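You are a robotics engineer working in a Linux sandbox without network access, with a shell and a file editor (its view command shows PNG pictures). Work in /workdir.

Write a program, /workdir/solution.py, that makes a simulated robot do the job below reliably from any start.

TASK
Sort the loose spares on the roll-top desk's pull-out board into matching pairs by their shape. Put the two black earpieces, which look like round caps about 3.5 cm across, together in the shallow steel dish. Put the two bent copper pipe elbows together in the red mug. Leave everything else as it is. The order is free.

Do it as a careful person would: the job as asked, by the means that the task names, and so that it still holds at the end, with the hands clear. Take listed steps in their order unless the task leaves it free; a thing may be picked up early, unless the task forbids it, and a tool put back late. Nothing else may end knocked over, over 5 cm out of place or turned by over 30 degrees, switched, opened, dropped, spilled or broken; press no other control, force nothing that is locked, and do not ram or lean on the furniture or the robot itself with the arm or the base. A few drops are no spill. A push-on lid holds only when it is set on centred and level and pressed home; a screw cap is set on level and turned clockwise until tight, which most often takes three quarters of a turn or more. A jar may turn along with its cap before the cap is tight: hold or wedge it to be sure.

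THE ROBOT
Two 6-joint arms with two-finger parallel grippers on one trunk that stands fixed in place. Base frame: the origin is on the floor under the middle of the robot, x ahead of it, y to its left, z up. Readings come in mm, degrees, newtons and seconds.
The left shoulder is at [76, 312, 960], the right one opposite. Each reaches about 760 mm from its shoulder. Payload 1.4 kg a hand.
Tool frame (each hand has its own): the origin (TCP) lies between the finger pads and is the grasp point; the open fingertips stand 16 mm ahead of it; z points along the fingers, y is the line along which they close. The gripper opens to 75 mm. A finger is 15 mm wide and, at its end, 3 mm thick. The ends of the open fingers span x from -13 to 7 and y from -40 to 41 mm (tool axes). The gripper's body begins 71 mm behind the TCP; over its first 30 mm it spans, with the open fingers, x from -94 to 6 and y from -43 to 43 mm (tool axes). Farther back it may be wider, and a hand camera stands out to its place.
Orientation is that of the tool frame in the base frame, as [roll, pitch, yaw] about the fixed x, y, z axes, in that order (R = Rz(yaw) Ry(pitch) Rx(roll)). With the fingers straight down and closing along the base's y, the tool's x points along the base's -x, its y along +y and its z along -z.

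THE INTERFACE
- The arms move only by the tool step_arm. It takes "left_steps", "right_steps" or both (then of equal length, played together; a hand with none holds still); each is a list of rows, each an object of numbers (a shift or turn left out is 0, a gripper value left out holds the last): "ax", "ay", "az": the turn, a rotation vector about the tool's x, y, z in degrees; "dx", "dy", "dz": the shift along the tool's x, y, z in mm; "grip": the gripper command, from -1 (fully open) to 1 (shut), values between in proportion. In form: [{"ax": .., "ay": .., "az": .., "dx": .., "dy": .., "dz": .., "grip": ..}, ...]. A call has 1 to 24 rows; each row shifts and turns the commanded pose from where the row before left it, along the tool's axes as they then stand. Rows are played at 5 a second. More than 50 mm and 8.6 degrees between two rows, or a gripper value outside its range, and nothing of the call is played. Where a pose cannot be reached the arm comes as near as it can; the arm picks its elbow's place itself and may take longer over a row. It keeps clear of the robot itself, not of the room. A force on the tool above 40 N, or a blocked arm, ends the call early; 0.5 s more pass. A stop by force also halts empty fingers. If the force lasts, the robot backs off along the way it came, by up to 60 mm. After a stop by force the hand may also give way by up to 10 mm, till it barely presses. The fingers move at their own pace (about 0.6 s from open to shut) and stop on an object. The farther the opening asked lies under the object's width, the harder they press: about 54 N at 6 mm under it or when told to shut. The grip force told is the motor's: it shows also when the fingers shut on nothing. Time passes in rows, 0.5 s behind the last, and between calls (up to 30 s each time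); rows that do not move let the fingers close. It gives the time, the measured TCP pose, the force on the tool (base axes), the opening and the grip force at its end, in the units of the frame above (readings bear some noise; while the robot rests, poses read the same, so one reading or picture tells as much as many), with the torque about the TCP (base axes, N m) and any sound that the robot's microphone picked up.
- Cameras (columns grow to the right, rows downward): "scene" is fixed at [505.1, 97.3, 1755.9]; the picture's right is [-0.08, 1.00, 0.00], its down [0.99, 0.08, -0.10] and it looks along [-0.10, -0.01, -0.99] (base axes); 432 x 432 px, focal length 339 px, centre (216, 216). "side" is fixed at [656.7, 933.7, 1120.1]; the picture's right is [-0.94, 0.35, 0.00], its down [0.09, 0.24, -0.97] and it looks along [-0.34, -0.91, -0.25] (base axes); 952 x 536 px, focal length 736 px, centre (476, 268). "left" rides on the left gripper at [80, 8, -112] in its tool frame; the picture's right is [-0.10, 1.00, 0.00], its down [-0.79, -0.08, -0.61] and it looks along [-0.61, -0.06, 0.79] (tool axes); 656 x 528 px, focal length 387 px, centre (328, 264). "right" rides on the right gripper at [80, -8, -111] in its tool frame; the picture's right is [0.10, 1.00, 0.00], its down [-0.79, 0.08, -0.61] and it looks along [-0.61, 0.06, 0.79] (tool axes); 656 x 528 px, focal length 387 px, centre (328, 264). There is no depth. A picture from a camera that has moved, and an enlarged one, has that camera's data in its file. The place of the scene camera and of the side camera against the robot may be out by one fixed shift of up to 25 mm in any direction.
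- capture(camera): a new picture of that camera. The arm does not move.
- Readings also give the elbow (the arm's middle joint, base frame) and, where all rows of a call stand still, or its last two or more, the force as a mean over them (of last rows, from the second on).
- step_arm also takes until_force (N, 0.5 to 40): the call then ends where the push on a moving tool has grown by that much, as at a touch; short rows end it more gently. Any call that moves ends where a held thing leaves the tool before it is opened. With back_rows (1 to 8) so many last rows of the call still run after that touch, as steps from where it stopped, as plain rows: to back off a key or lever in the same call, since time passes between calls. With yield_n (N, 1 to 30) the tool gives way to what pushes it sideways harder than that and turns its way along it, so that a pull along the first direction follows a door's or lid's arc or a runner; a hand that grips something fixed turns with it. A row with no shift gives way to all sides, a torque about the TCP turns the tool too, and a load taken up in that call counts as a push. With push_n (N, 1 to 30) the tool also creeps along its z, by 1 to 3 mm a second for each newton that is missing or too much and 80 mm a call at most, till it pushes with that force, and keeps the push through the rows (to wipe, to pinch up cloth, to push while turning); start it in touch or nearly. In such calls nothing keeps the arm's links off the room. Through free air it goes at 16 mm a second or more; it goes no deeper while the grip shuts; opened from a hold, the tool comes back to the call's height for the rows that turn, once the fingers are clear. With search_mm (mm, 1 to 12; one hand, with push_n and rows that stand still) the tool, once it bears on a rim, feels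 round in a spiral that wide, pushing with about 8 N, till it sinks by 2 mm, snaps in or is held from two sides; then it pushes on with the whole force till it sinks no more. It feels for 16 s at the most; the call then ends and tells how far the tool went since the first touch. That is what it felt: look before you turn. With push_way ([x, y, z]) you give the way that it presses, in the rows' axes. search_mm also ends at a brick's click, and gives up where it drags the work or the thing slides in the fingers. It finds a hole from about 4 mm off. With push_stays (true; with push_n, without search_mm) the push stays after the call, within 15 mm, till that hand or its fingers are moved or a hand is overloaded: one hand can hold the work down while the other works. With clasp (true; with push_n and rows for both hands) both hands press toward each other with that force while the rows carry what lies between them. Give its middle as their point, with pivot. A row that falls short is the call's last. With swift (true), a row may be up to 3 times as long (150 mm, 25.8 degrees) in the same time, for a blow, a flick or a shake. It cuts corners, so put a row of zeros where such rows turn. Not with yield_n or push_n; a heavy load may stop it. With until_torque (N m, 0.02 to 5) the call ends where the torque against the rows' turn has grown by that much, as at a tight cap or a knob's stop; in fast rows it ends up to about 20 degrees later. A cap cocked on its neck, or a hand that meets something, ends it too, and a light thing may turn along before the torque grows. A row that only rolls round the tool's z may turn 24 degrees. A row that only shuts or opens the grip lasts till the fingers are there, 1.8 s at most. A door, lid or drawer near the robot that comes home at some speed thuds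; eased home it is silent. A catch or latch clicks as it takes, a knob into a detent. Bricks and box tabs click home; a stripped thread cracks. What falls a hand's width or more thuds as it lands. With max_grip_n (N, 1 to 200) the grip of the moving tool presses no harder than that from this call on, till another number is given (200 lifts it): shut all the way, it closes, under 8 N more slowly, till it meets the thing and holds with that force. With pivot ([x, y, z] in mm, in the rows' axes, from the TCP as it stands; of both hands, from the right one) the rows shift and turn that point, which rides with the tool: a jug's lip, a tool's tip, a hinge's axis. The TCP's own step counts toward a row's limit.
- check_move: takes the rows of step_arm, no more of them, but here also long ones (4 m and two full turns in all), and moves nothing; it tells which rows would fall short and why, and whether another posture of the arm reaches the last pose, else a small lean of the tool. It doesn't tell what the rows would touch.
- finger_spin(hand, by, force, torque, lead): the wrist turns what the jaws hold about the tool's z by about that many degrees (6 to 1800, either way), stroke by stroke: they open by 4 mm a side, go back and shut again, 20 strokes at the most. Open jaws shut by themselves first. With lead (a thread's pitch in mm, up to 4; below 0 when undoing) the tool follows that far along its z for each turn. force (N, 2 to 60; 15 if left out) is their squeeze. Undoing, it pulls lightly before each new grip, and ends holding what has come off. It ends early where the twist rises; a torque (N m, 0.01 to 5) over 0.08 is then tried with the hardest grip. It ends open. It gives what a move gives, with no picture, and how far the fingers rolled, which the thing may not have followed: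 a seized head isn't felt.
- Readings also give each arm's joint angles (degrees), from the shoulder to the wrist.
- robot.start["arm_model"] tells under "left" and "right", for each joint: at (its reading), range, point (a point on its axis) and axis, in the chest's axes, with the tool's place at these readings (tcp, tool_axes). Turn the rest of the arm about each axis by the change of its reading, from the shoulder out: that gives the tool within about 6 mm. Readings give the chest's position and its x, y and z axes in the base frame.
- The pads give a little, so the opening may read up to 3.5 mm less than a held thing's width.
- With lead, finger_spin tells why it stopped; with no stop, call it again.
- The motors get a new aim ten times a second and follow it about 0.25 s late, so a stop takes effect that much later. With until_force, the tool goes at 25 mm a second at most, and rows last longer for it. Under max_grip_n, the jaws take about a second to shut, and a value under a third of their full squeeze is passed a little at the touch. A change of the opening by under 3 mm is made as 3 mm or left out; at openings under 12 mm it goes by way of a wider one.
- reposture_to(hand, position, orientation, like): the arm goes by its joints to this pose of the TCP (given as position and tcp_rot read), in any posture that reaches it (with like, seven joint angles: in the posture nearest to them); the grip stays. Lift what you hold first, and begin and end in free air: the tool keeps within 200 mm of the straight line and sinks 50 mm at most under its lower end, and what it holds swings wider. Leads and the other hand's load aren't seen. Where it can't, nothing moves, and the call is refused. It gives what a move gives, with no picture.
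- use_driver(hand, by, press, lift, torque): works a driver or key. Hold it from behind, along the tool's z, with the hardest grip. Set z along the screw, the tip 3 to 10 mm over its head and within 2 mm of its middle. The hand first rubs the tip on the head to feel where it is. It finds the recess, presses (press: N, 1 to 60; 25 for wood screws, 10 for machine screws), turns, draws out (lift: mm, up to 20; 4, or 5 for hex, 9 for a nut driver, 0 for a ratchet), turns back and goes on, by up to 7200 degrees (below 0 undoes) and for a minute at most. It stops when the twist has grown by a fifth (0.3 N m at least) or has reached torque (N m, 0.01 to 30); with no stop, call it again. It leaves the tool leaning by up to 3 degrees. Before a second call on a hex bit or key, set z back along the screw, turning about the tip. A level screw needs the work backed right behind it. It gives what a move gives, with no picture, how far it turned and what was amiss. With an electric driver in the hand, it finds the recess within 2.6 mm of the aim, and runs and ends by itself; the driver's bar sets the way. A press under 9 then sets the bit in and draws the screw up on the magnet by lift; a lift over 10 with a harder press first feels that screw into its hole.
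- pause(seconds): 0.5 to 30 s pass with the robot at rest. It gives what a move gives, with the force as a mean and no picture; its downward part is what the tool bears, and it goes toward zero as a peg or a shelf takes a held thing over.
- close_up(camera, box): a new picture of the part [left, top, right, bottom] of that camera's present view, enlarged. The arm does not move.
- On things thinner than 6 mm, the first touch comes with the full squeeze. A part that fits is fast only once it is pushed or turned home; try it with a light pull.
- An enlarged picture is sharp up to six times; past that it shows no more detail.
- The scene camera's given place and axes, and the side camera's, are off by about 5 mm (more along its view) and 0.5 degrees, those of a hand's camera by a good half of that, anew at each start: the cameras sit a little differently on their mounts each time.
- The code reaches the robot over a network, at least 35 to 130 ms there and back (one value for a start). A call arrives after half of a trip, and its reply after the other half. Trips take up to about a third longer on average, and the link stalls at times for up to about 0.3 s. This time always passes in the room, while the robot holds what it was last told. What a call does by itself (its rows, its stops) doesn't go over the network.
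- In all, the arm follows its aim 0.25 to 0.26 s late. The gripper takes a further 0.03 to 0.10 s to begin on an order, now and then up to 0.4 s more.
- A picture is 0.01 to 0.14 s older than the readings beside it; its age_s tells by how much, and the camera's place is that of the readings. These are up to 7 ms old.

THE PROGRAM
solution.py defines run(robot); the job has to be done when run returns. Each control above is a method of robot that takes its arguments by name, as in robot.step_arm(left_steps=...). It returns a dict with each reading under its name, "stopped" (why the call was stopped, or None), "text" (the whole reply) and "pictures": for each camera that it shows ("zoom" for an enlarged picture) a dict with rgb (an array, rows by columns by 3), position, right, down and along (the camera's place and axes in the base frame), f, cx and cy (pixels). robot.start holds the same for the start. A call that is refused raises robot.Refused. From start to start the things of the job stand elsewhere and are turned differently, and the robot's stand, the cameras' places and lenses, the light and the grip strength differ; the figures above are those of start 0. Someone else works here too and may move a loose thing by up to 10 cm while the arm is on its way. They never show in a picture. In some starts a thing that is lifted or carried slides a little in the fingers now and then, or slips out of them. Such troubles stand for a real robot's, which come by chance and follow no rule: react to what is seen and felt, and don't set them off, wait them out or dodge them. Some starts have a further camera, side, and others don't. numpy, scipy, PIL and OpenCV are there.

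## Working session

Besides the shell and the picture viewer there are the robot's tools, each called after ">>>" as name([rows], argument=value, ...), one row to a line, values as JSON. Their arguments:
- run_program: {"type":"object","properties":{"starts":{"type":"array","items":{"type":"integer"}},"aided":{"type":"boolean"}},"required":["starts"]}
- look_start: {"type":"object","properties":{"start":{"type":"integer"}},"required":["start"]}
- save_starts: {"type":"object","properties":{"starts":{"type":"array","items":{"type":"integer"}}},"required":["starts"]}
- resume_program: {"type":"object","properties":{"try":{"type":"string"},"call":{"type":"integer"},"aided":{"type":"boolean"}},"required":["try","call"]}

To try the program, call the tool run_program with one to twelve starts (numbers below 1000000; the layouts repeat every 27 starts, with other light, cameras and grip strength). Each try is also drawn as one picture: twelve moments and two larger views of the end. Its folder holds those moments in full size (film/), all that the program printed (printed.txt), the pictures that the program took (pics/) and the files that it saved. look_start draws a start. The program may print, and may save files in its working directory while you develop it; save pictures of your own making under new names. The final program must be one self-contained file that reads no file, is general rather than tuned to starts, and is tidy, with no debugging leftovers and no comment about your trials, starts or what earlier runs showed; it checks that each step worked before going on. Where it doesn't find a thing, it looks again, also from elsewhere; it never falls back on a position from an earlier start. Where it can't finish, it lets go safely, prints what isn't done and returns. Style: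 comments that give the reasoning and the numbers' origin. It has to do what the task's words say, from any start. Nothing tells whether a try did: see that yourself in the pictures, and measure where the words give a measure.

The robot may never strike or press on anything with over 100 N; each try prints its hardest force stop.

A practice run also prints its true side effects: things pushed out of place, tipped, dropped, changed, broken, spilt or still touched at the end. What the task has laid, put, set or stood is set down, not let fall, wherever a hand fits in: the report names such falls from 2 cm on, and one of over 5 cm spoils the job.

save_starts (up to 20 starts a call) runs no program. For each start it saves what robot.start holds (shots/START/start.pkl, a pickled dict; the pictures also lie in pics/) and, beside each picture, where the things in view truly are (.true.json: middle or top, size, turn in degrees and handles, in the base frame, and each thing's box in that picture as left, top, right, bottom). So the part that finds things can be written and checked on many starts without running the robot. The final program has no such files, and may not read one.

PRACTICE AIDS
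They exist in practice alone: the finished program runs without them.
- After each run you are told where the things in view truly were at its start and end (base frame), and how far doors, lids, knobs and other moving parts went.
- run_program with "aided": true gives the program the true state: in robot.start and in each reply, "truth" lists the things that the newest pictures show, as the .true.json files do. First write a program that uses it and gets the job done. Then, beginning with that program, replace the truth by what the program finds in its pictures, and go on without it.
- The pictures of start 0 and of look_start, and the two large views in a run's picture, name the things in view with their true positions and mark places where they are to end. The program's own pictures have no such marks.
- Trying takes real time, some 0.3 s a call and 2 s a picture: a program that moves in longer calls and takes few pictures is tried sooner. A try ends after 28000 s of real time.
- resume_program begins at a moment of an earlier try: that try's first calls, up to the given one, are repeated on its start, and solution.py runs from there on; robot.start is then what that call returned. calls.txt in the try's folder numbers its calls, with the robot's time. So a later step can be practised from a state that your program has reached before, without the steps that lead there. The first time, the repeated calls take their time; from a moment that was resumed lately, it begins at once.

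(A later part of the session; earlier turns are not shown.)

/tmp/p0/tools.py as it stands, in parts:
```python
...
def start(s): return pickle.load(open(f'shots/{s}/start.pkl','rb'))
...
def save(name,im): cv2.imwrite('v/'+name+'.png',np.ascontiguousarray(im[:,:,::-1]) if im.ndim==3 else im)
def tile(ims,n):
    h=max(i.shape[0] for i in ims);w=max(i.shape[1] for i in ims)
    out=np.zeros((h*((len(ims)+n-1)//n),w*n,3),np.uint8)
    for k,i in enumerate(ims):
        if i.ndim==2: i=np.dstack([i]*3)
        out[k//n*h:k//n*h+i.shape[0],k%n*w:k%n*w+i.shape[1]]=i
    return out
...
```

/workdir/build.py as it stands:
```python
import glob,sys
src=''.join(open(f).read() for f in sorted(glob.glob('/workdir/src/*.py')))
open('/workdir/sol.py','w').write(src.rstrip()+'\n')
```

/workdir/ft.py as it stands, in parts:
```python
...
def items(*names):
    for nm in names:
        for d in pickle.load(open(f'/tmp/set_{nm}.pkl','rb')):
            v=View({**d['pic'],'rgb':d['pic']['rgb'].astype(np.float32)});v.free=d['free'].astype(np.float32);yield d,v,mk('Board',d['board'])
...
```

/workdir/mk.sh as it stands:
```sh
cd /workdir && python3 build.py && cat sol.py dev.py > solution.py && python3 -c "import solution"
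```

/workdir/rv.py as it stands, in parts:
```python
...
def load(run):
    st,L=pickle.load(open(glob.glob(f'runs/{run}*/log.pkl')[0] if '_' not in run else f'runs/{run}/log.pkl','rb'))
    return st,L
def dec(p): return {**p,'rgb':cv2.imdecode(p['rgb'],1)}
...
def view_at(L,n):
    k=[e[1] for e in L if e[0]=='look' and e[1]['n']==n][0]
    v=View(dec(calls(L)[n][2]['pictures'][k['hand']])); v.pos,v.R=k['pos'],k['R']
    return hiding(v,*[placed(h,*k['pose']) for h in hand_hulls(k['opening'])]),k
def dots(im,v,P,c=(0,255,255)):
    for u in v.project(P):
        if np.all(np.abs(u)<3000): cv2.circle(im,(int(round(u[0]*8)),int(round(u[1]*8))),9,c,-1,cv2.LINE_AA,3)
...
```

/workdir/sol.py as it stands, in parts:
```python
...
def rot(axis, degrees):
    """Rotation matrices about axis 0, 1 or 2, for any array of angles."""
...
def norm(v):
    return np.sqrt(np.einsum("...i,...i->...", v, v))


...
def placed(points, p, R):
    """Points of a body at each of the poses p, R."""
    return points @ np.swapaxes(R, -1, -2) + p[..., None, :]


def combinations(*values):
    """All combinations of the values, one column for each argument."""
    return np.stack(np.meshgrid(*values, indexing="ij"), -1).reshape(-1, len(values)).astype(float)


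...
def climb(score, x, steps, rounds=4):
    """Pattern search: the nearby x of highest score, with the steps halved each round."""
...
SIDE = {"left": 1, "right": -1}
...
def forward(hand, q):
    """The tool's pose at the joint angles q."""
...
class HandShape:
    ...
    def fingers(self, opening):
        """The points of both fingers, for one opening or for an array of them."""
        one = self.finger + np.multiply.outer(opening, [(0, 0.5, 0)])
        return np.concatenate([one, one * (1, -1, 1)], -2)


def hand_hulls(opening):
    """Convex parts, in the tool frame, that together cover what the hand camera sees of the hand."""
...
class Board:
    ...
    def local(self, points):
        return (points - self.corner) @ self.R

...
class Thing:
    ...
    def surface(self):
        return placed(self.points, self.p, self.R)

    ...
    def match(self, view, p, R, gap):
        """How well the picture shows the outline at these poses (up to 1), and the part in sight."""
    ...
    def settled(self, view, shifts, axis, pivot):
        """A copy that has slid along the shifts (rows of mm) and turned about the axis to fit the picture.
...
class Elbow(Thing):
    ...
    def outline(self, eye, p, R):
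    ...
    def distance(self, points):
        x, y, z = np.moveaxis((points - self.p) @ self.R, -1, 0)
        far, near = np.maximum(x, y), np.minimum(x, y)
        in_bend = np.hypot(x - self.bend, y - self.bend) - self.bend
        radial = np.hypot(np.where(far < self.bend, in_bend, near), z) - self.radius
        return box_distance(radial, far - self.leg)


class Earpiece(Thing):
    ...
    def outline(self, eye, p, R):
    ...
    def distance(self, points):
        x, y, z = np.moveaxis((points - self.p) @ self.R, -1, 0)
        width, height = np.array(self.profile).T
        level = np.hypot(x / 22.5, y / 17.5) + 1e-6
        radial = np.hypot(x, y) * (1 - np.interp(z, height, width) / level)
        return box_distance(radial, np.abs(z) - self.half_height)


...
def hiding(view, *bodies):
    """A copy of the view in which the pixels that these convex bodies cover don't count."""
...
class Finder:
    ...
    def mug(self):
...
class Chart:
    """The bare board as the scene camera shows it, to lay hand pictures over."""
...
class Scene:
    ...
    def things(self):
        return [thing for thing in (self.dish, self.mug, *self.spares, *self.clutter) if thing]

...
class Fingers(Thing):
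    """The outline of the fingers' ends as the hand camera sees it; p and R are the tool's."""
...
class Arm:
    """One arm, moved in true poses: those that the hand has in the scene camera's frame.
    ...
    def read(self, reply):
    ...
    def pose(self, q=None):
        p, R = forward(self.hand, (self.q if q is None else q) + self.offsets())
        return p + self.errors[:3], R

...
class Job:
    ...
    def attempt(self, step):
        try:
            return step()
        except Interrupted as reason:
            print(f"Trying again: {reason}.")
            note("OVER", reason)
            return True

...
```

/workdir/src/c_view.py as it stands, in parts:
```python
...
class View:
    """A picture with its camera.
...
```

```bash
cd /workdir && cmp final.py solution.py && cut -c1-170 runs/017_start109/calls.txt | head -60; ls runs/017_start109 runs/017_start109/pics | head -60
```

```text
1 2.0 s step_arm
2 4.8 s step_arm
3 4.9 s capture
4 5.0 s capture
5 5.1 s close_up
6 5.1 s close_up
7 5.2 s close_up
8 5.3 s close_up
9 5.4 s close_up
10 5.5 s close_up
11 27.2 s step_arm
12 27.3 s capture
13 34.9 s step_arm
14 35.0 s capture
15 40.5 s step_arm
16 46.4 s step_arm
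17 47.4 s step_arm
18 47.5 s capture
19 50.5 s step_arm
20 50.5 s capture
21 54.3 s step_arm
22 56.1 s step_arm
23 58.8 s step_arm
24 59.8 s step_arm
25 59.8 s capture
26 68.3 s step_arm
27 69.6 s step_arm
28 69.7 s capture
29 73.7 s step_arm
30 79.3 s step_arm
31 79.3 s capture
32 85.3 s step_arm
33 85.3 s capture
34 93.4 s step_arm
35 96.6 s step_arm
36 96.7 s capture
37 103.4 s step_arm
38 103.4 s capture
39 113.4 s step_arm
40 114.2 s step_arm
41 114.3 s capture
42 118.7 s step_arm
43 119.5 s step_arm
44 120.3 s step_arm
45 121.1 s step_arm
46 121.9 s step_arm
47 122.6 s step_arm
48 124.0 s step_arm
49 126.8 s step_arm
50 128.6 s step_arm
51 132.3 s step_arm
52 132.4 s capture
53 132.4 s close_up
54 132.5 s close_up
55 132.6 s close_up
56 132.7 s close_up
57 132.8 s close_up
58 132.9 s close_up
59 139.5 s step_arm
60 139.6 s capture
runs/017_start109:
calls.txt
film
film.png
pics
printed.txt
solution.py

runs/017_start109/pics:
000_left.json
000_left.png
000_right.json
000_right.png
000_scene.json
000_scene.png
000_side.json
000_side.png
003_scene.json
003_scene.png
004_scene.json
004_scene.png
005_zoom.json
005_zoom.png
006_zoom.json
006_zoom.png
007_zoom.json
007_zoom.png
008_zoom.json
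008_zoom.png
009_zoom.json
009_zoom.png
010_zoom.json
010_zoom.png
013_left.json
013_left.png
016_left.json
016_left.png
022_left.json
022_left.png
024_left.json
024_left.png
031_left.json
031_left.png
035_left.json
035_left.png
040_left.json
040_left.png
043_left.json
043_left.png
047_left.json
047_left.png
050_left.json
050_left.png
054_left.json
054_left.png
067_scene.json
067_scene.png
068_zoom.json
068_zoom.png
069_zoom.json
```

View /workdir/runs/017_start109/film.png

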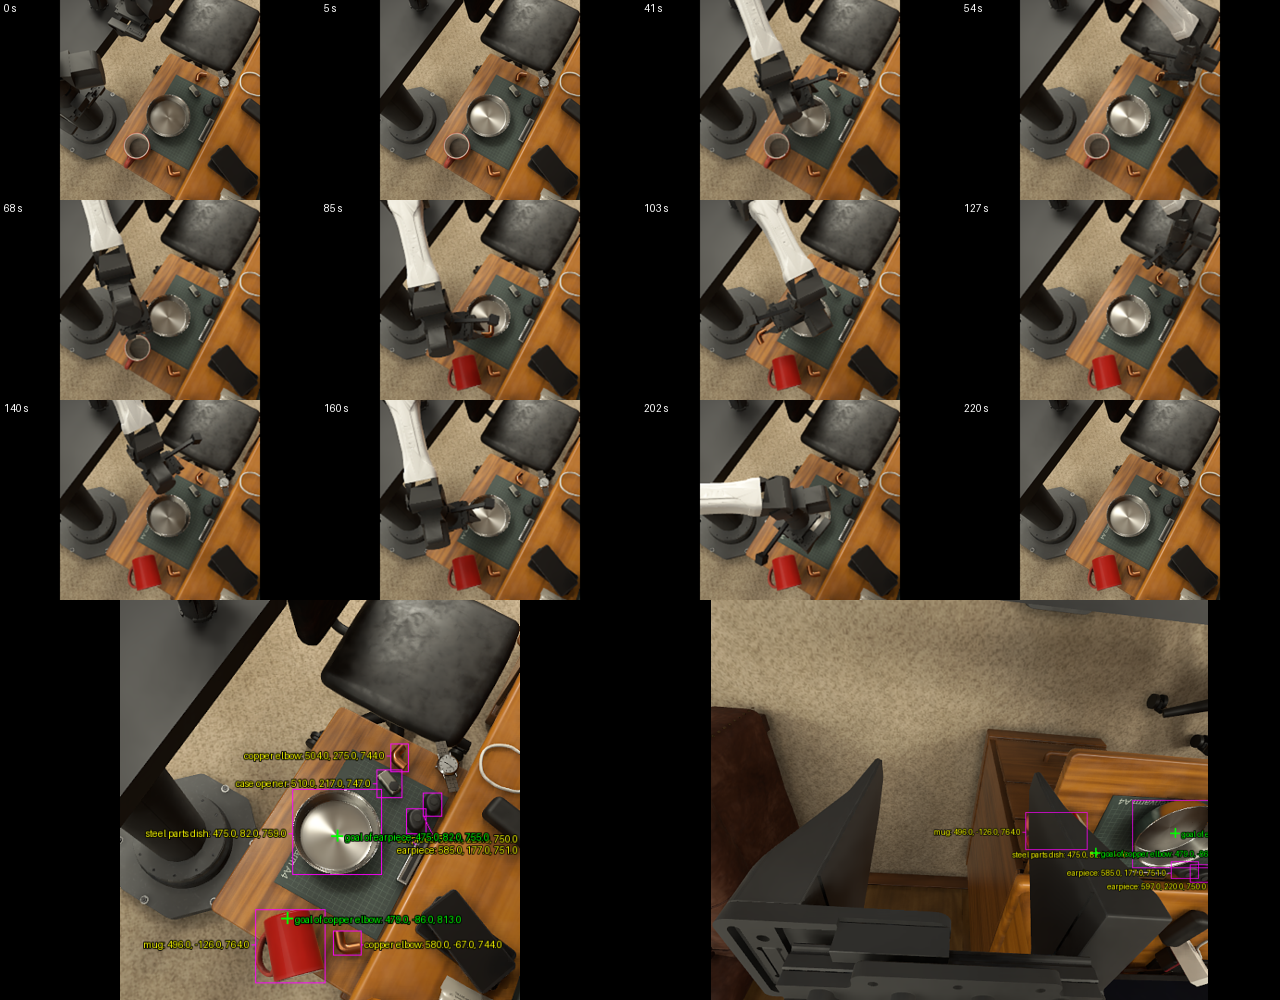

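```bash
cd /workdir && ls runs/017_start109/film; python3 - <<'E'
from tools import *
import glob
f=sorted(glob.glob('runs/017_start109/film/*'))
def rd(p): return cv2.imread(p)[...,::-1]
ims=[cv2.resize(rd(p),(656,528)) for p in ['runs/017_start109/pics/031_left.png','runs/017_start109/pics/035_left.png']]
ims.append(cv2.resize(rd(f[4]),(528,528)));ims[-1]=np.pad(ims[-1],((0,0),(0,128),(0,0)))
save('a',tile(ims,3))
E
sh mk.sh
```

```text
00_0s.png
01_5s.png
02_41s.png
03_54s.png
04_68s.png
05_85s.png
06_103s.png
07_127s.png
08_140s.png
09_160s.png
10_202s.png
11_220s.png
```

View /workdir/v/a.png

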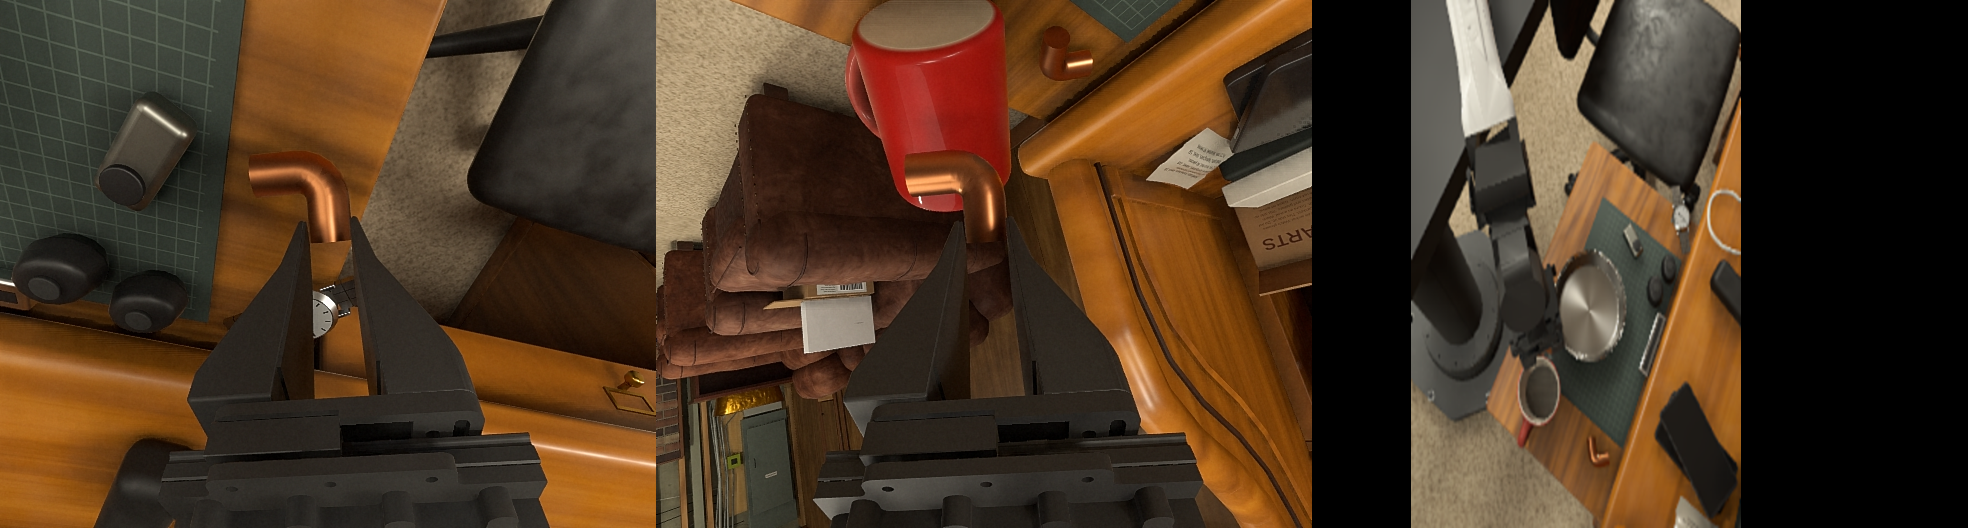

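>>> run_program(starts=[109,107], aided=true)

```text
start 109: the program ran to its end; ended at 286 s after 134 calls; force stops 0; side effects: none; picture: runs/018_start109/film.png
truly, at the start (base frame, mm): earpiece middle [597.0, 220.0, 750.0], turned -150.0 degrees; steel parts dish middle [475.0, 82.0, 759.0], turned 180.0 degrees; earpiece middle [585.0, 177.0, 751.0], turned -150.0 degrees; copper elbow middle [503.0, 283.0, 744.0], turned -160.0 degrees; mug middle [445.0, -80.0, 783.0], turned -90.0 degrees; copper elbow middle [580.0, -67.0, 744.0], turned -50.0 degrees; case opener middle [510.0, 217.0, 747.0], turned 155.0 degrees; work mat middle [520.0, 105.0, 736.0], turned -179.0 degrees; wristwatch middle [588.0, 306.0, 741.0], turned -140.0 degrees; roll-top desk right writing board middle [588.0, 92.0, 725.0], slid to 300.0 (shut 0.0, open 320.0); link tool middle [613.0, 110.0, 744.0], turned 180.0 degrees
truly, at the end (base frame, mm): earpiece middle [445.0, 89.0, 764.0], turned 85.0 degrees; steel parts dish middle [475.0, 82.0, 759.0], turned 180.0 degrees; earpiece middle [500.0, 92.0, 765.0], turned 169.0 degrees; copper elbow middle [451.0, -59.0, 753.0], turned 66.0 degrees; mug middle [445.0, -80.0, 783.0], turned -90.0 degrees; copper elbow middle [445.0, -75.0, 770.0], turned 141.0 degrees; case opener middle [510.0, 217.0, 747.0], turned 155.0 degrees
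truly, parts that move: roll-top desk right writing board slides from 0 (shut) to 320 (open) mm: 300 at the start, 300 to 300.1 on the way, 300.1 at the end
Trying again: the earpiece is not where it was.
Done: earpieces in the dish, elbows in the mug.

start 107: the program ran to its end; ended at 305 s after 153 calls; force stops 0; side effects: none; picture: runs/018_start107/film.png
truly, at the start (base frame, mm): earpiece middle [747.0, 170.0, 750.0], turned -150.0 degrees; steel parts dish middle [625.0, 32.0, 759.0], turned 180.0 degrees; earpiece middle [735.0, 127.0, 751.0], turned -150.0 degrees; copper elbow middle [631.0, 245.0, 744.0], turned -103.0 degrees; mug middle [562.0, -125.0, 783.0], turned -78.0 degrees; copper elbow middle [747.0, -137.0, 744.0], turned 25.0 degrees; black desk chair backrest middle [307.0, 655.0, 742.0], turned to -0.0 degrees (shut 0.0, open 18.0)
truly, at the end (base frame, mm): earpiece middle [616.0, 7.0, 764.0], turned 170.0 degrees; steel parts dish middle [626.0, 32.0, 759.0], turned 180.0 degrees; earpiece middle [655.0, 35.0, 765.0], turned -158.0 degrees; copper elbow middle [556.0, -113.0, 752.0], turned -26.0 degrees; mug middle [562.0, -126.0, 783.0], turned -78.0 degrees; copper elbow middle [553.0, -112.0, 781.0], turned 68.0 degrees; black desk chair backrest middle [307.0, 655.0, 742.0], turned to -0.0 degrees (shut 0.0, open 18.0)
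truly, parts that move: black desk chair backrest turns from 0 (shut) to 18 (open) degrees: -0 at the start, -0 to -0 on the way, -0 at the end; roll-top desk right writing board slides from 0 (shut) to 320 (open) mm: 300 at the start, 299.9 to 300 on the way, 299.9 at the end; roll-top desk right top drawer slides from 0 (shut) to 400 (open) mm: 0 at the start, 0 to 0 on the way, 0 at the end
Trying again: the copper elbow has slid in the fingers.
Done: earpieces in the dish, elbows in the mug.
```

```bash
cd /workdir && cat runs/017_start109/pics/031_left.json; echo; cat > replay.py <<'E'
"""offline replay of an unlogged try from its pictures: the tool pose is taken from the next hand picture"""
from rv import *
import json,sol,os
np.set_printoptions(precision=1,suppress=True,linewidth=200)
class Stop(Exception): pass
def pic(f):
    j=json.load(open(f));j['rgb']=np.ascontiguousarray(cv2.imread(f[:-5]+'.png')[...,::-1]);return j
class Fake:
    class Refused(Exception): pass
    def __init__(s,run,start,upto):
        s.files=[f for f in sorted(glob.glob(f'runs/{run}/pics/*.json')) if not os.path.basename(f).startswith('000')]
        s.start=start;s.k=0;s.state={k:v for k,v in start.items() if k!='pictures'};s.state['stopped']=None;s.upto=upto;s.rows=[]
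    def nxt(s,name):
        f=s.files[s.k];assert name in os.path.basename(f),(f,name);s.k+=1
        if s.k>s.upto: raise Stop()
        return {**s.state,'pictures':{name:pic(f)}}
    def capture(s,camera):
        if camera in SIDE: s.sync(camera)
        return s.nxt(camera)
    def close_up(s,**k): return s.nxt('zoom')
    def setpose(s,h,p,R):
        s.state[h+'_position']=p.tolist();s.state[h+'_tcp_rot']=Rotation.from_matrix(R).as_euler('xyz',degrees=True).tolist()
    def sync(s,h):
        arm=[a for a in s.job.arms if a.hand==h][0];v=View(pic(s.files[s.k]));R=v.R@arm.camera_R.T;s.setpose(h,v.pos-R@arm.camera_p,R);old=arm.pose()[0];arm.read(s.state)
        print('   sync',os.path.basename(s.files[s.k]),arm.pose()[0]-old)
    def step_arm(s,**k):
        h='left' if 'left_steps' in k else 'right';arm=[a for a in s.job.arms if a.hand==h][0];r=k[h+'_steps']
        if 'grip' in r[0]: s.state[h+'_width']=(1-r[0]['grip'])*37.5 if r[0]['grip']<1 else s.width(arm)
        else: s.setpose(h,*forward(h,arm.goal))
        return dict(s.state)
    def width(s,arm): return 17.0
_f=Arm.follow
def fol(s,path,pace): s.goal=path[-1];_f(s,path,pace)
Arm.follow=fol
sol.note=lambda *a:print(*[('%.2f'%x if isinstance(x,float) else x) for x in a])
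_reg=Chart.register
def reg(s,v,p,c):
    r=_reg(s,v,p,c);print('   reg %.2f'%r[0],r[1],np.sqrt(np.diag(c)));return r
Chart.register=reg
WAYS=[]
_pw=sol.plan_way
def pw(scene,arm,goal):
    q=_pw(scene,arm,goal);a=copy.copy(arm);a.errors=arm.errors.copy();WAYS.append((scene,a,goal,q));return q
sol.plan_way=pw
if __name__=='__main__':
    st,_=load(sys.argv[2]);rb=Fake(sys.argv[1],st,int(sys.argv[3]));job=rb.job=Job(rb)
    try:
        while job.attempt(job.next_step): pass
    except Stop: pass
    pickle.dump(WAYS,open('/tmp/ways.pkl','wb')) if 0 else None
    scene,arm,goal,q=WAYS[-1];p,R=arm.pose(q);print('errors',arm.errors,'mug',scene.board.local(scene.mug.p),scene.mug.yaw)
    parts=dict(f=arm.shape.fingers(arm.opening),b=arm.shape.body,l=arm.load.surface())
    for i in range(len(q)): print(i,scene.board.local(p[i]),(R[i][:,2]*100),q[i],{k:round(float(scene.mug.distance(placed(v,p[i],R[i])).min())) for k,v in parts.items()})
E
python3 replay.py 017_start109 018_start109 13
```

```text
{"position": [432.8, 275.2, 905.9], "right": [-0.2886, 0.9574, 0.0077], "down": [0.7717, 0.2279, 0.5939], "along": [0.5668, 0.1773, -0.8046], "f": 387.0, "cx": 328.0, "cy": 264.0, "age_s": 0.04}
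survey steel d [475.  85. 792.] 0.96 red mug [444. -62. 843.] 0.94 copper  [489. 292. 756.] 0.78 copper  [579. -80. 756.] 0.76 earpiec [596. 222. 762.] 0.84 earpiec [584. 180. 762.] 0.80 4 copper 0 0
   sync 013_left.json [-1.2 -0.2 -3.1]
   reg 0.66 [-0.8  0.4 11.4 -0.3 -0.6 -0.7] [17.1 16.1 16.   2.2  2.8  2.4]
   sync 016_left.json [-7.9  5.5 -0.4]
   reg 0.68 [ 0.9  1.1 -0.4  0.2  0.3 -0.1] [3.2 3.1 3.1 0.4 0.4 0.3]
grasp copper elbow left 0.00
   sync 022_left.json [1.7 1.2 0.3]
   reg 0.63 [-1.1 -2.6  1.6 -0.5 -0.3 -0.1] [3.8 3.9 3.4 0.6 0.6 0.3]
check copper elbow 0.81 [ 0.1  0.1 -0.2] -1.20
   sync 024_left.json [-0.7  0.8 -1.9]
   reg 0.59 [-1.4  0.3  0.1 -0.1  0.   0. ] [1.4 1.3 1.4 0.3 0.4 0.2]
check copper elbow 0.87 [ 0.2 -0.1 -0.1] -0.40
miss 0.27 [-0.  -0.3 -1.5]
width 17.00 18
   sync 031_left.json [-3.6  0.5  0.9]
load 17.00 -0.04 0.36 [5.2 0.  1.2] -0.75
   reg 0.61 [ 0.1  0.8 -0.1 -0.1  0.   0.2] [2.  2.  2.  0.3 0.3 0.2]
release 1.52
   sync 035_left.json [-2.3 -2.6 -2.2]
errors [-5.7  0.6 10.1 -0.1 -0.4  0.1 -0.7 -0.  -0.8  0.2  0.3  0.   0.1] mug [94.8 72.2 96. ] -91.99999999999999
0 [156.1 434.9  58.3] [  -0.6    0.2 -100. ] [-1.7 60.3 57.  64.1 90.2 20.6] {'f': 299, 'b': 289, 'l': 284}
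1 [156.1 434.9  58.3] [  -0.6    0.2 -100. ] [-1.7 60.3 57.  64.1 90.2 20.6] {'f': 299, 'b': 289, 'l': 284}
2 [156.1 434.9  58.3] [  -0.6    0.2 -100. ] [-1.7 60.3 57.  64.1 90.2 20.6] {'f': 299, 'b': 289, 'l': 284}
3 [156.1 434.9  58.3] [  -0.6    0.2 -100. ] [-1.7 60.3 57.  64.1 90.2 20.6] {'f': 299, 'b': 289, 'l': 284}
4 [140.7 422.1  62.8] [ -3.9   2.  -99.9] [ 0.3 58.  60.7 64.6 91.2 20.4] {'f': 283, 'b': 272, 'l': 270}
5 [125.5 409.3  67.4] [ -6.8   4.1 -99.7] [ 2.5 55.7 64.3 65.  92.2 20.3] {'f': 268, 'b': 256, 'l': 258}
6 [110.8 396.4  71.9] [ -9.    6.3 -99.4] [ 4.8 53.5 67.7 65.3 93.2 20.2] {'f': 252, 'b': 241, 'l': 246}
7 [ 96.7 383.5  76.5] [-10.5   8.8 -99.1] [ 7.3 51.4 71.  65.4 94.3 20.1] {'f': 238, 'b': 226, 'l': 235}
8 [ 83.4 370.4  81. ] [-11.3  11.2 -98.7] [ 9.9 49.3 74.  65.3 95.3 19.9] {'f': 224, 'b': 212, 'l': 225}
9 [ 71.2 357.1  85.5] [-11.2  13.7 -98.4] [12.7 47.2 76.8 65.  96.3 19.8] {'f': 212, 'b': 199, 'l': 215}
10 [ 60.2 343.6  90.1] [-10.1  15.9 -98.2] [15.6 45.2 79.3 64.6 97.3 19.7] {'f': 199, 'b': 186, 'l': 204}
11 [ 50.5 329.8  94.6] [ -8.2  17.9 -98. ] [18.6 43.3 81.6 64.  98.3 19.5] {'f': 183, 'b': 171, 'l': 195}
12 [ 42.3 315.9  99.1] [ -5.4  19.5 -97.9] [21.6 41.5 83.6 63.1 99.3 19.4] {'f': 167, 'b': 155, 'l': 185}
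13 [ 35.6 301.7 103.7] [ -1.9  20.5 -97.9] [ 24.7  39.7  85.2  62.1 100.3  19.3] {'f': 150, 'b': 139, 'l': 175}
14 [ 30.6 287.1 108.2] [  2.4  20.9 -97.8] [ 27.6  38.1  86.5  60.8 101.3  19.2] {'f': 134, 'b': 124, 'l': 165}
15 [ 27.2 272.4 112.7] [  7.1  20.6 -97.6] [ 30.4  36.6  87.6  59.4 102.4  19. ] {'f': 119, 'b': 113, 'l': 154}
16 [ 25.5 257.3 117.3] [ 12.3  19.6 -97.3] [ 33.   35.3  88.3  57.7 103.4  18.9] {'f': 109, 'b': 105, 'l': 143}
17 [ 25.5 241.9 121.8] [ 17.6  18.  -96.8] [ 35.5  34.2  88.6  55.9 104.4  18.8] {'f': 102, 'b': 102, 'l': 131}
18 [ 27.2 226.3 126.3] [ 23.1  15.8 -96. ] [ 37.7  33.4  88.8  53.8 105.5  18.6] {'f': 96, 'b': 104, 'l': 117}
19 [ 30.3 210.4 130.9] [ 28.6  13.2 -94.9] [ 39.7  32.8  88.6  51.5 106.5  18.5] {'f': 91, 'b': 107, 'l': 103}
20 [ 35.  194.3 135.4] [ 34.   10.2 -93.5] [ 41.5  32.5  88.2  49.1 107.6  18.4] {'f': 83, 'b': 111, 'l': 88}
21 [ 41.  177.9 139.9] [ 39.3   7.  -91.7] [ 43.   32.4  87.5  46.5 108.6  18.3] {'f': 71, 'b': 113, 'l': 73}
22 [ 48.1 161.3 144.5] [ 44.4   3.7 -89.5] [ 44.4  32.7  86.6  43.8 109.7  18.1] {'f': 58, 'b': 114, 'l': 58}
23 [ 56.3 144.6 149. ] [ 49.3   0.3 -87. ] [ 45.5  33.2  85.4  40.9 110.7  18. ] {'f': 48, 'b': 114, 'l': 44}
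24 [ 65.4 127.7 153.5] [ 54.   -3.  -84.1] [ 46.6  34.   84.1  37.9 111.8  17.9] {'f': 42, 'b': 111, 'l': 33}
25 [ 75.1 110.7 158.1] [ 58.4  -6.3 -80.9] [ 47.4  35.   82.5  34.8 112.8  17.7] {'f': 44, 'b': 110, 'l': 30}
26 [ 85.2  93.7 162.6] [ 62.6  -9.5 -77.4] [ 48.2  36.3  80.8  31.7 113.8  17.6] {'f': 53, 'b': 110, 'l': 33}
27 [ 95.6  76.5 167.1] [ 66.6 -12.5 -73.5] [ 48.9  37.8  78.9  28.5 114.8  17.5] {'f': 60, 'b': 111, 'l': 39}
28 [ 95.6  76.5 167.1] [ 66.6 -12.5 -73.5] [ 48.9  37.8  78.9  28.5 114.8  17.5] {'f': 60, 'b': 111, 'l': 39}
29 [ 95.6  76.5 167.1] [ 66.6 -12.5 -73.5] [ 48.9  37.8  78.9  28.5 114.8  17.5] {'f': 60, 'b': 111, 'l': 39}
30 [ 95.6  76.5 167.1] [ 66.6 -12.5 -73.5] [ 48.9  37.8  78.9  28.5 114.8  17.5] {'f': 60, 'b': 111, 'l': 39}
```

```bash
cd /workdir && cat > rp2.py <<'E'
from replay import *
V=[]
_l=Arm.look
def lk(s,c):
    v=_l(s,c);V.append((v,s.pose(),s.opening,copy.copy(s.load),rb.job.scene.things()));return v
Arm.look=lk
st,_=load(sys.argv[2]);rb=Fake(sys.argv[1],st,int(sys.argv[3]));job=rb.job=Job(rb)
try:
    while job.attempt(job.next_step): pass
except Stop: pass
ims=[]
for v,(p,R),op,ld,T in V[-int(sys.argv[4]):]:
    im=v.rgb.copy()
    for t in T:
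        if not isinstance(t,Clutter): dots(im,v,t.outline(v.pos,t.p[None],t.R[None])[0][0])
    dots(im,v,Fingers(p,R,op).outline(None,p[None],R[None])[0][0],(255,255,0))
    if ld:
        print('load',ld.p,ld.R);dots(im,v,ld.outline(v.pos,(p+R@ld.p)[None],(R@ld.R)[None])[0][0],(0,255,0))
    ims.append(im)
save('a',tile(ims,2))
pickle.dump([(v,P,op,ld) for v,P,op,ld,T in V],open('/tmp/V.pkl','wb'))
E
python3 rp2.py 017_start109 018_start109 14 4 | tail -12
```

```text
   sync 035_left.json [-2.3 -2.6 -2.2]
load 17.00 -0.09 0.49 [1.6 0.  7. ] -9.75
   reg -1.00 [ 0.5 -0.5  2.3  0.  -0.2  0.2] [4.3 3.6 3.4 0.3 0.3 0.3]
check red mug 0.06 [ 3.1  5.4 -0.6] 0.00
The red mug is not where it was.
   sync 040_left.json [-7.9 -0.6  0.4]
load [21.2 -0.   7.1] [[-0. -1.  0.]
 [-1.  0.  0.]
 [-0. -0. -1.]]
load [21.2 -0.   7.1] [[-0. -1.  0.]
 [-1.  0.  0.]
 [-0. -0. -1.]]
```

View /workdir/v/a.png

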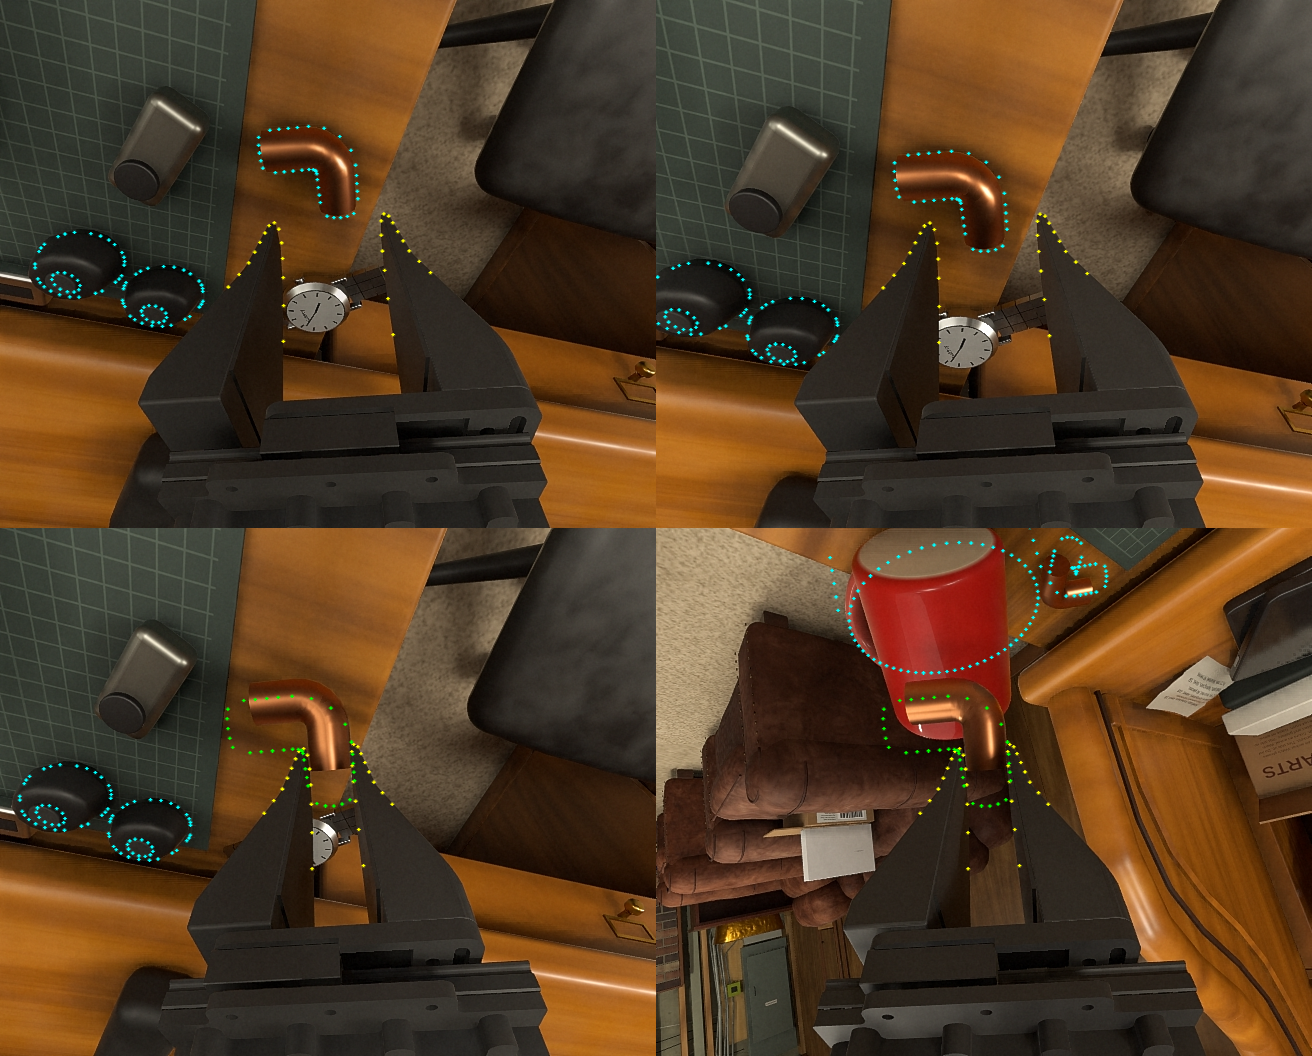

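```bash
cd /workdir && cat > rp3.py <<'E'
from rv import *
np.set_printoptions(precision=2,suppress=True,linewidth=200)
V=pickle.load(open('/tmp/V.pkl','rb'));ims=[]
for v,(p,R),op,ld in V:
    if not ld: continue
    own=View(dict(rgb=v.rgb,position=(v.pos-p)@R,right=(R.T@v.R)[:,0],down=(R.T@v.R)[:,1],along=(R.T@v.R)[:,2],f=v.f,cx=v.centre[0]+.5,cy=v.centre[1]+.5))
    own=hiding(own,*hand_hulls(op))
    def poses(x):
        Q=rot(1,x[:,2]);pv=np.array([0,0,7.]);return pv+x[:,:2]@np.array([(1,0,0),(0,0,1.)])+Q@(ld.p-pv),Q@ld.R
    X=combinations(np.arange(-30,31,3),np.arange(-15,50,3),np.arange(-90,91,10));s=np.concatenate([ld.match(own,*poses(x),2.5)[0] for x in np.array_split(X,10)])
    for i in np.argsort(-s)[:4]:
        x,b=climb(lambda x:ld.match(own,*poses(x),1.5)[0],X[i],(2,2,6),3);print(x,b,[a[0] for a in poses(x[None])][0])
    im=v.rgb.copy();dots(im,own,ld.outline(own.pos,*poses(x[None]))[0][0],(0,255,0));ims.append(im[80:330,200:450].repeat(2,0).repeat(2,1))
save('a',tile(ims,2))
E
python3 rp3.py; grep -h "load" runs/01[1-4]_*/notes.txt runs/018*/notes.txt | awk '$4<0.55' | wc -l;  grep -h " load " runs/01[1-4]_*/notes.txt runs/018*/notes.txt | wc -l;  grep " load " runs/01[34]_*/notes.txt runs/018*/notes.txt | awk '$4<0.45' | cut -c6-120
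```

```text
[  4.5  14.5 -62.5] 0.7302235111128539 [14.24 -0.01 40.33]
[  4.5  14.5 -63. ] 0.7310666193079668 [14.07 -0.01 40.42]
[ -3.5  22.  -33. ] 0.7210882247407951 [14.25 -0.01 40.6 ]
[  4.5  14.5 -63. ] 0.7310666193079668 [14.07 -0.01 40.42]
[-1. 25. 20.] 0.6955058010541305 [18.94 -0.01 24.81]
[ 22.   -9.5 -91.5] 0.730876950014915 [21.38 -0.01 18.69]
[ 0.5 17.  13. ] 0.6397054128108487 [21.17 -0.01 19.29]
[ 19.  -9. -86.] 0.763187061978198 [20.42 -0.01 19.15]
89
489
013_start11/notes.txt:[57] load 17.20 0.40 0.70 [-0.4  0.   2. ] 0.00
013_start11/notes.txt:[59] load 17.20 0.31 0.65 [-1.8  0.   5. ] -5.25
013_start12/notes.txt:[28] load 17.20 0.09 0.52 [ 0.1  0.  -3. ] 7.50
013_start12/notes.txt:[32] load 17.20 0.21 0.55 [ 0.1  0.  -3.3] 9.00
013_start13/notes.txt:[28] load 17.30 0.09 0.53 [ 0.2  0.  -2.7] 14.25
013_start13/notes.txt:[30] load 17.30 0.23 0.47 [ 0.3  0.  -1.7] 19.50
013_start13/notes.txt:[65] load 17.30 0.27 0.59 [ 0.7  0.  -1. ] -4.50
013_start14/notes.txt:[28] load 17.40 0.31 0.67 [-2.3  0.   6.3] -3.00
013_start15/notes.txt:[111] load 34.40 0.18 0.96 [-3.9  0.  -2.8] -8.25
013_start16/notes.txt:[28] load 17.20 0.25 0.65 [ 0.9  0.  -3.6] 12.00
013_start16/notes.txt:[58] load 17.30 0.26 0.71 [0.6 0.  1.9] 3.75
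013_start17/notes.txt:[29] load 17.20 0.43 0.66 [-0.5  0.   7.7] -9.75
013_start17/notes.txt:[33] load 17.20 0.08 0.24 [6.9 0.  2.4] -3.75
013_start17/notes.txt:[35] load 17.20 0.03 0.37 [ 1.   0.  -6.1] 27.75
013_start17/notes.txt:[69] load 17.20 0.23 0.59 [-0.5  0.  -1.8] 3.75
013_start17/notes.txt:[71] load 17.20 0.40 0.65 [-0.9  0.  -1. ] 3.75
013_start18/notes.txt:[24] load 17.10 0.20 0.79 [ 1.4 -0.   2.7] -6.00
013_start18/notes.txt:[52] load 17.10 0.33 0.49 [-1.8  0.   2.9] -3.75
013_start18/notes.txt:[54] load 17.10 0.08 0.75 [8.4 0.  6.3] 12.75
013_start23/notes.txt:[26] load 17.10 0.29 0.60 [ 0.   0.  -3.3] 9.75
013_start23/notes.txt:[55] load 17.40 0.13 0.75 [1.8 0.  2.3] -3.00
014_start13/notes.txt:[29] load 17.30 0.43 0.59 [ 2.   0.  -5.7] 16.50
014_start13/notes.txt:[32] load 17.30 0.43 0.55 [-0.3  0.   4.5] -7.50
014_start13/notes.txt:[67] load 17.20 -0.02 0.72 [-1.7  0.  -1.8] 3.00
014_start16/notes.txt:[28] load 17.30 0.13 0.45 [ 3.   0.  -8.5] 12.75
014_start16/notes.txt:[30] load 17.30 0.24 0.52 [ 1.3  0.  -4.1] 6.75
014_start16/notes.txt:[79] load 17.20 0.11 0.72 [0.8 0.  1.3] -3.75
014_start19/notes.txt:[36] load 17.30 0.10 0.77 [1.6 0.  1.7] -3.00
014_start19/notes.txt:[39] load 17.30 -0.08 0.44 [6.5 0.  3.2] -3.00
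014_start19/notes.txt:[41] load 17.30 0.09 0.48 [-2.6  0.   5.6] -11.25
014_start19/notes.txt:[74] load 17.30 0.11 0.65 [ 1.1 -0.   3. ] -7.50
014_start23/notes.txt:[27] load 17.40 0.34 0.63 [ 0.8  0.  -3.8] 9.00
014_start23/notes.txt:[58] load 17.40 0.43 0.73 [-0.5  0.   3.1] -6.00
014_start25/notes.txt:[29] load 17.20 -0.04 0.63 [ 0.5  0.  -3.3] 16.50
014_start25/notes.txt:[72] load 17.20 0.34 0.55 [-0.6  0.  -0.1] 2.25
014_start34/notes.txt:[28] load 17.40 0.08 0.41 [7.6 0.  2.4] -6.75
014_start34/notes.txt:[30] load 17.40 0.10 0.51 [ 0.7  0.  -2.2] 16.50
014_start34/notes.txt:[60] load 38.20 -0.12 0.87 [4.5 0.  5.3] 11.25
014_start36/notes.txt:[28] load 17.30 0.07 0.73 [ 0.2  0.  -3.1] 10.50
014_start40/notes.txt:[60] load 17.50 0.35 0.51 [-2.6  0.   1.4] -6.00
014_start42/notes.txt:[29] load 17.30 0.25 0.68 [ 1.   0.  -3.9] 6.75
014_start50/notes.txt:[29] load 17.30 0.40 0.65 [-0.6  0.   3.1] 3.00
014_start50/notes.txt:[63] load 17.30 0.33 0.73 [-1.1  0.   4.3] -12.00
014_start52/notes.txt:[28] load 17.40 0.22 0.48 [-2.2  0.   3.5] 1.50
014_start52/notes.txt:[30] load 17.40 0.41 0.56 [ 0.9  0.  -1.5] 5.25
018_start107/notes.txt:[60] load 17.40 0.20 0.66 [6.6 0.  4. ] 18.00
018_start107/notes.txt:[62] load 17.40 0.11 0.83 [-9.9  0.  -0.1] -19.50
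018_start109/notes.txt:[53] load 17.30 0.29 0.44 [ 2.  0. -4.] 0.00
```

View /workdir/v/a.png

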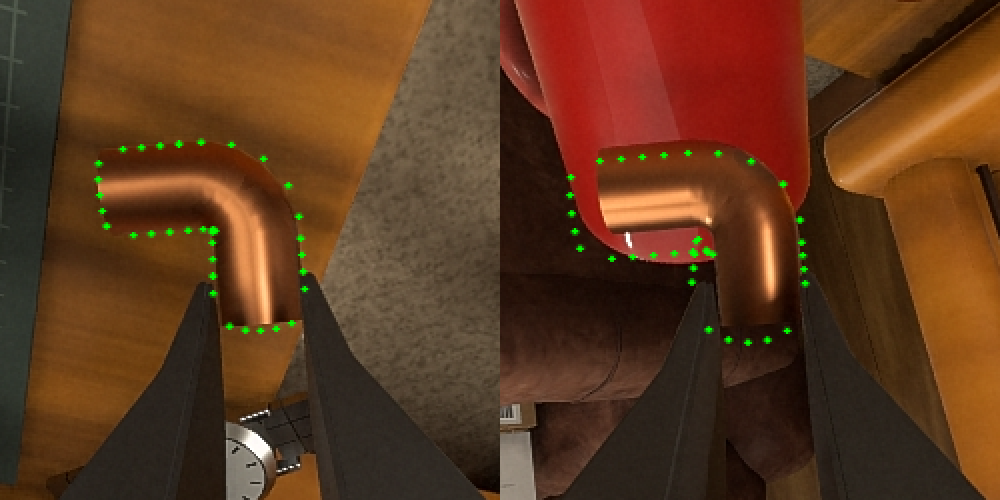

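```bash
cd /workdir && cat > ld.py <<'E'
"""collects the hand pictures with a load, in the tool frame"""
from rv import *
out=[]
def own_of(v,p,R,op): return dict(rgb=v.rgb,position=(v.pos-p)@R,right=(R.T@v.R)[:,0],down=(R.T@v.R)[:,1],along=(R.T@v.R)[:,2],f=v.f,cx=v.centre[0]+.5,cy=v.centre[1]+.5)
def crop(d):
    d=dict(d);d['rgb']=cv2.imencode('.png',d['rgb'][40:380,160:500])[1];d['cx']-=160;d['cy']-=40;return d
for tag in sys.argv[1:]:
  for d in sorted(glob.glob(f'runs/{tag}_*')):
    if not glob.glob(d+'/log.pkl'): continue
    st,L=load(d[5:]);prev=None;k=0
    for e in L:
        if e[0]=='look':
            a=e[1]
            if a['load']:
                k=k+1 if prev and prev['load'] else 0
                v,_=view_at(L,a['n']);ld=prev['load'] if k else a['load']
                out.append(dict(tag=f"{d[5:8]}_{d[14:]}:{a['n']}",k=k,pic=crop(own_of(v,*a['pose'],a['opening'])),op=a['opening'],name=ld[0],p=ld[1],R=ld[2],toolR=a['pose'][1]))
            prev=a
for k,(v,(p,R),op,ld) in enumerate([x for x in pickle.load(open('/tmp/V.pkl','rb')) if x[3]]):
    out.append(dict(tag='109:%d'%k,k=k,pic=crop(own_of(v,p,R,op)),op=op,name=ld.name,p=ld.p,R=ld.R,toolR=R))
pickle.dump(out,open('/tmp/loads.pkl','wb'));print(len(out),sum('elbow' in o['name'] for o in out))
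E
python3 ld.py 013 014 015 016 018; cat > ld2.py <<'E'
from rv import *
from multiprocessing import Pool
D=[d for d in pickle.load(open('/tmp/loads.pkl','rb')) if 'elbow' in d['name']]
def get(d):
    own=hiding(View(dec(d['pic'])),*hand_hulls(d['op']));t=(Elbow if 'elbow' in d['name'] else Earpiece)(d['p']);t.R=d['R'];return own,t
def pic_of(own,ts,txt):
    im=own.rgb.copy()
    for t,c in zip(ts,((0,255,255),(0,255,0))): dots(im,own,t.outline(own.pos,t.p[None],t.R[None])[0][0],c)
    im=im[50:290,40:290].copy();cv2.putText(im,txt,(2,12),0,0.4,(255,255,0),1);return im
def one(d):
    own,t=get(d);pv=np.array([0,0,8.]);res=[]
    way=np.sign(np.cross(t.middle-pv,-d['toolR'][2])[1])
    for a in (0,30,60):
        u=copy.copy(t);Q=rot(1,way*a);u.p,u.R=pv+Q@(t.p-pv),Q@t.R
        res.append(u.settled(own,np.array([(4,0,0),(0,0,4.0)]),np.array([0,15,0]),pv))
    un=t.match(own,t.p[None],t.R[None],1.5)[0][0];b=max(res[1:],key=lambda u:u.score)
    return d['tag'],d['k'],un,res[0].score,b.score,norm(b.middle-res[0].middle),pic_of(own,[res[0],b],'%s k%d %.2f %.2f %.2f'%(d['tag'],d['k'],un,res[0].score,b.score))
if __name__=='__main__':
    with Pool(2) as P: R=P.map(one,D)
    S=sorted([r for r in R if r[5]>8 and r[4]>r[3]],key=lambda r:r[3]-r[4]);print(len(R),len(S))
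    W=sorted(R,key=lambda r:max(r[3],r[4]))
    save('a',tile([r[-1] for r in S[:14]+W[:14]],7))
E
time python3 ld2.py
```

```text
649 329
329 14
real	0m12.712s
user	0m23.849s
sys	0m0.389s
```

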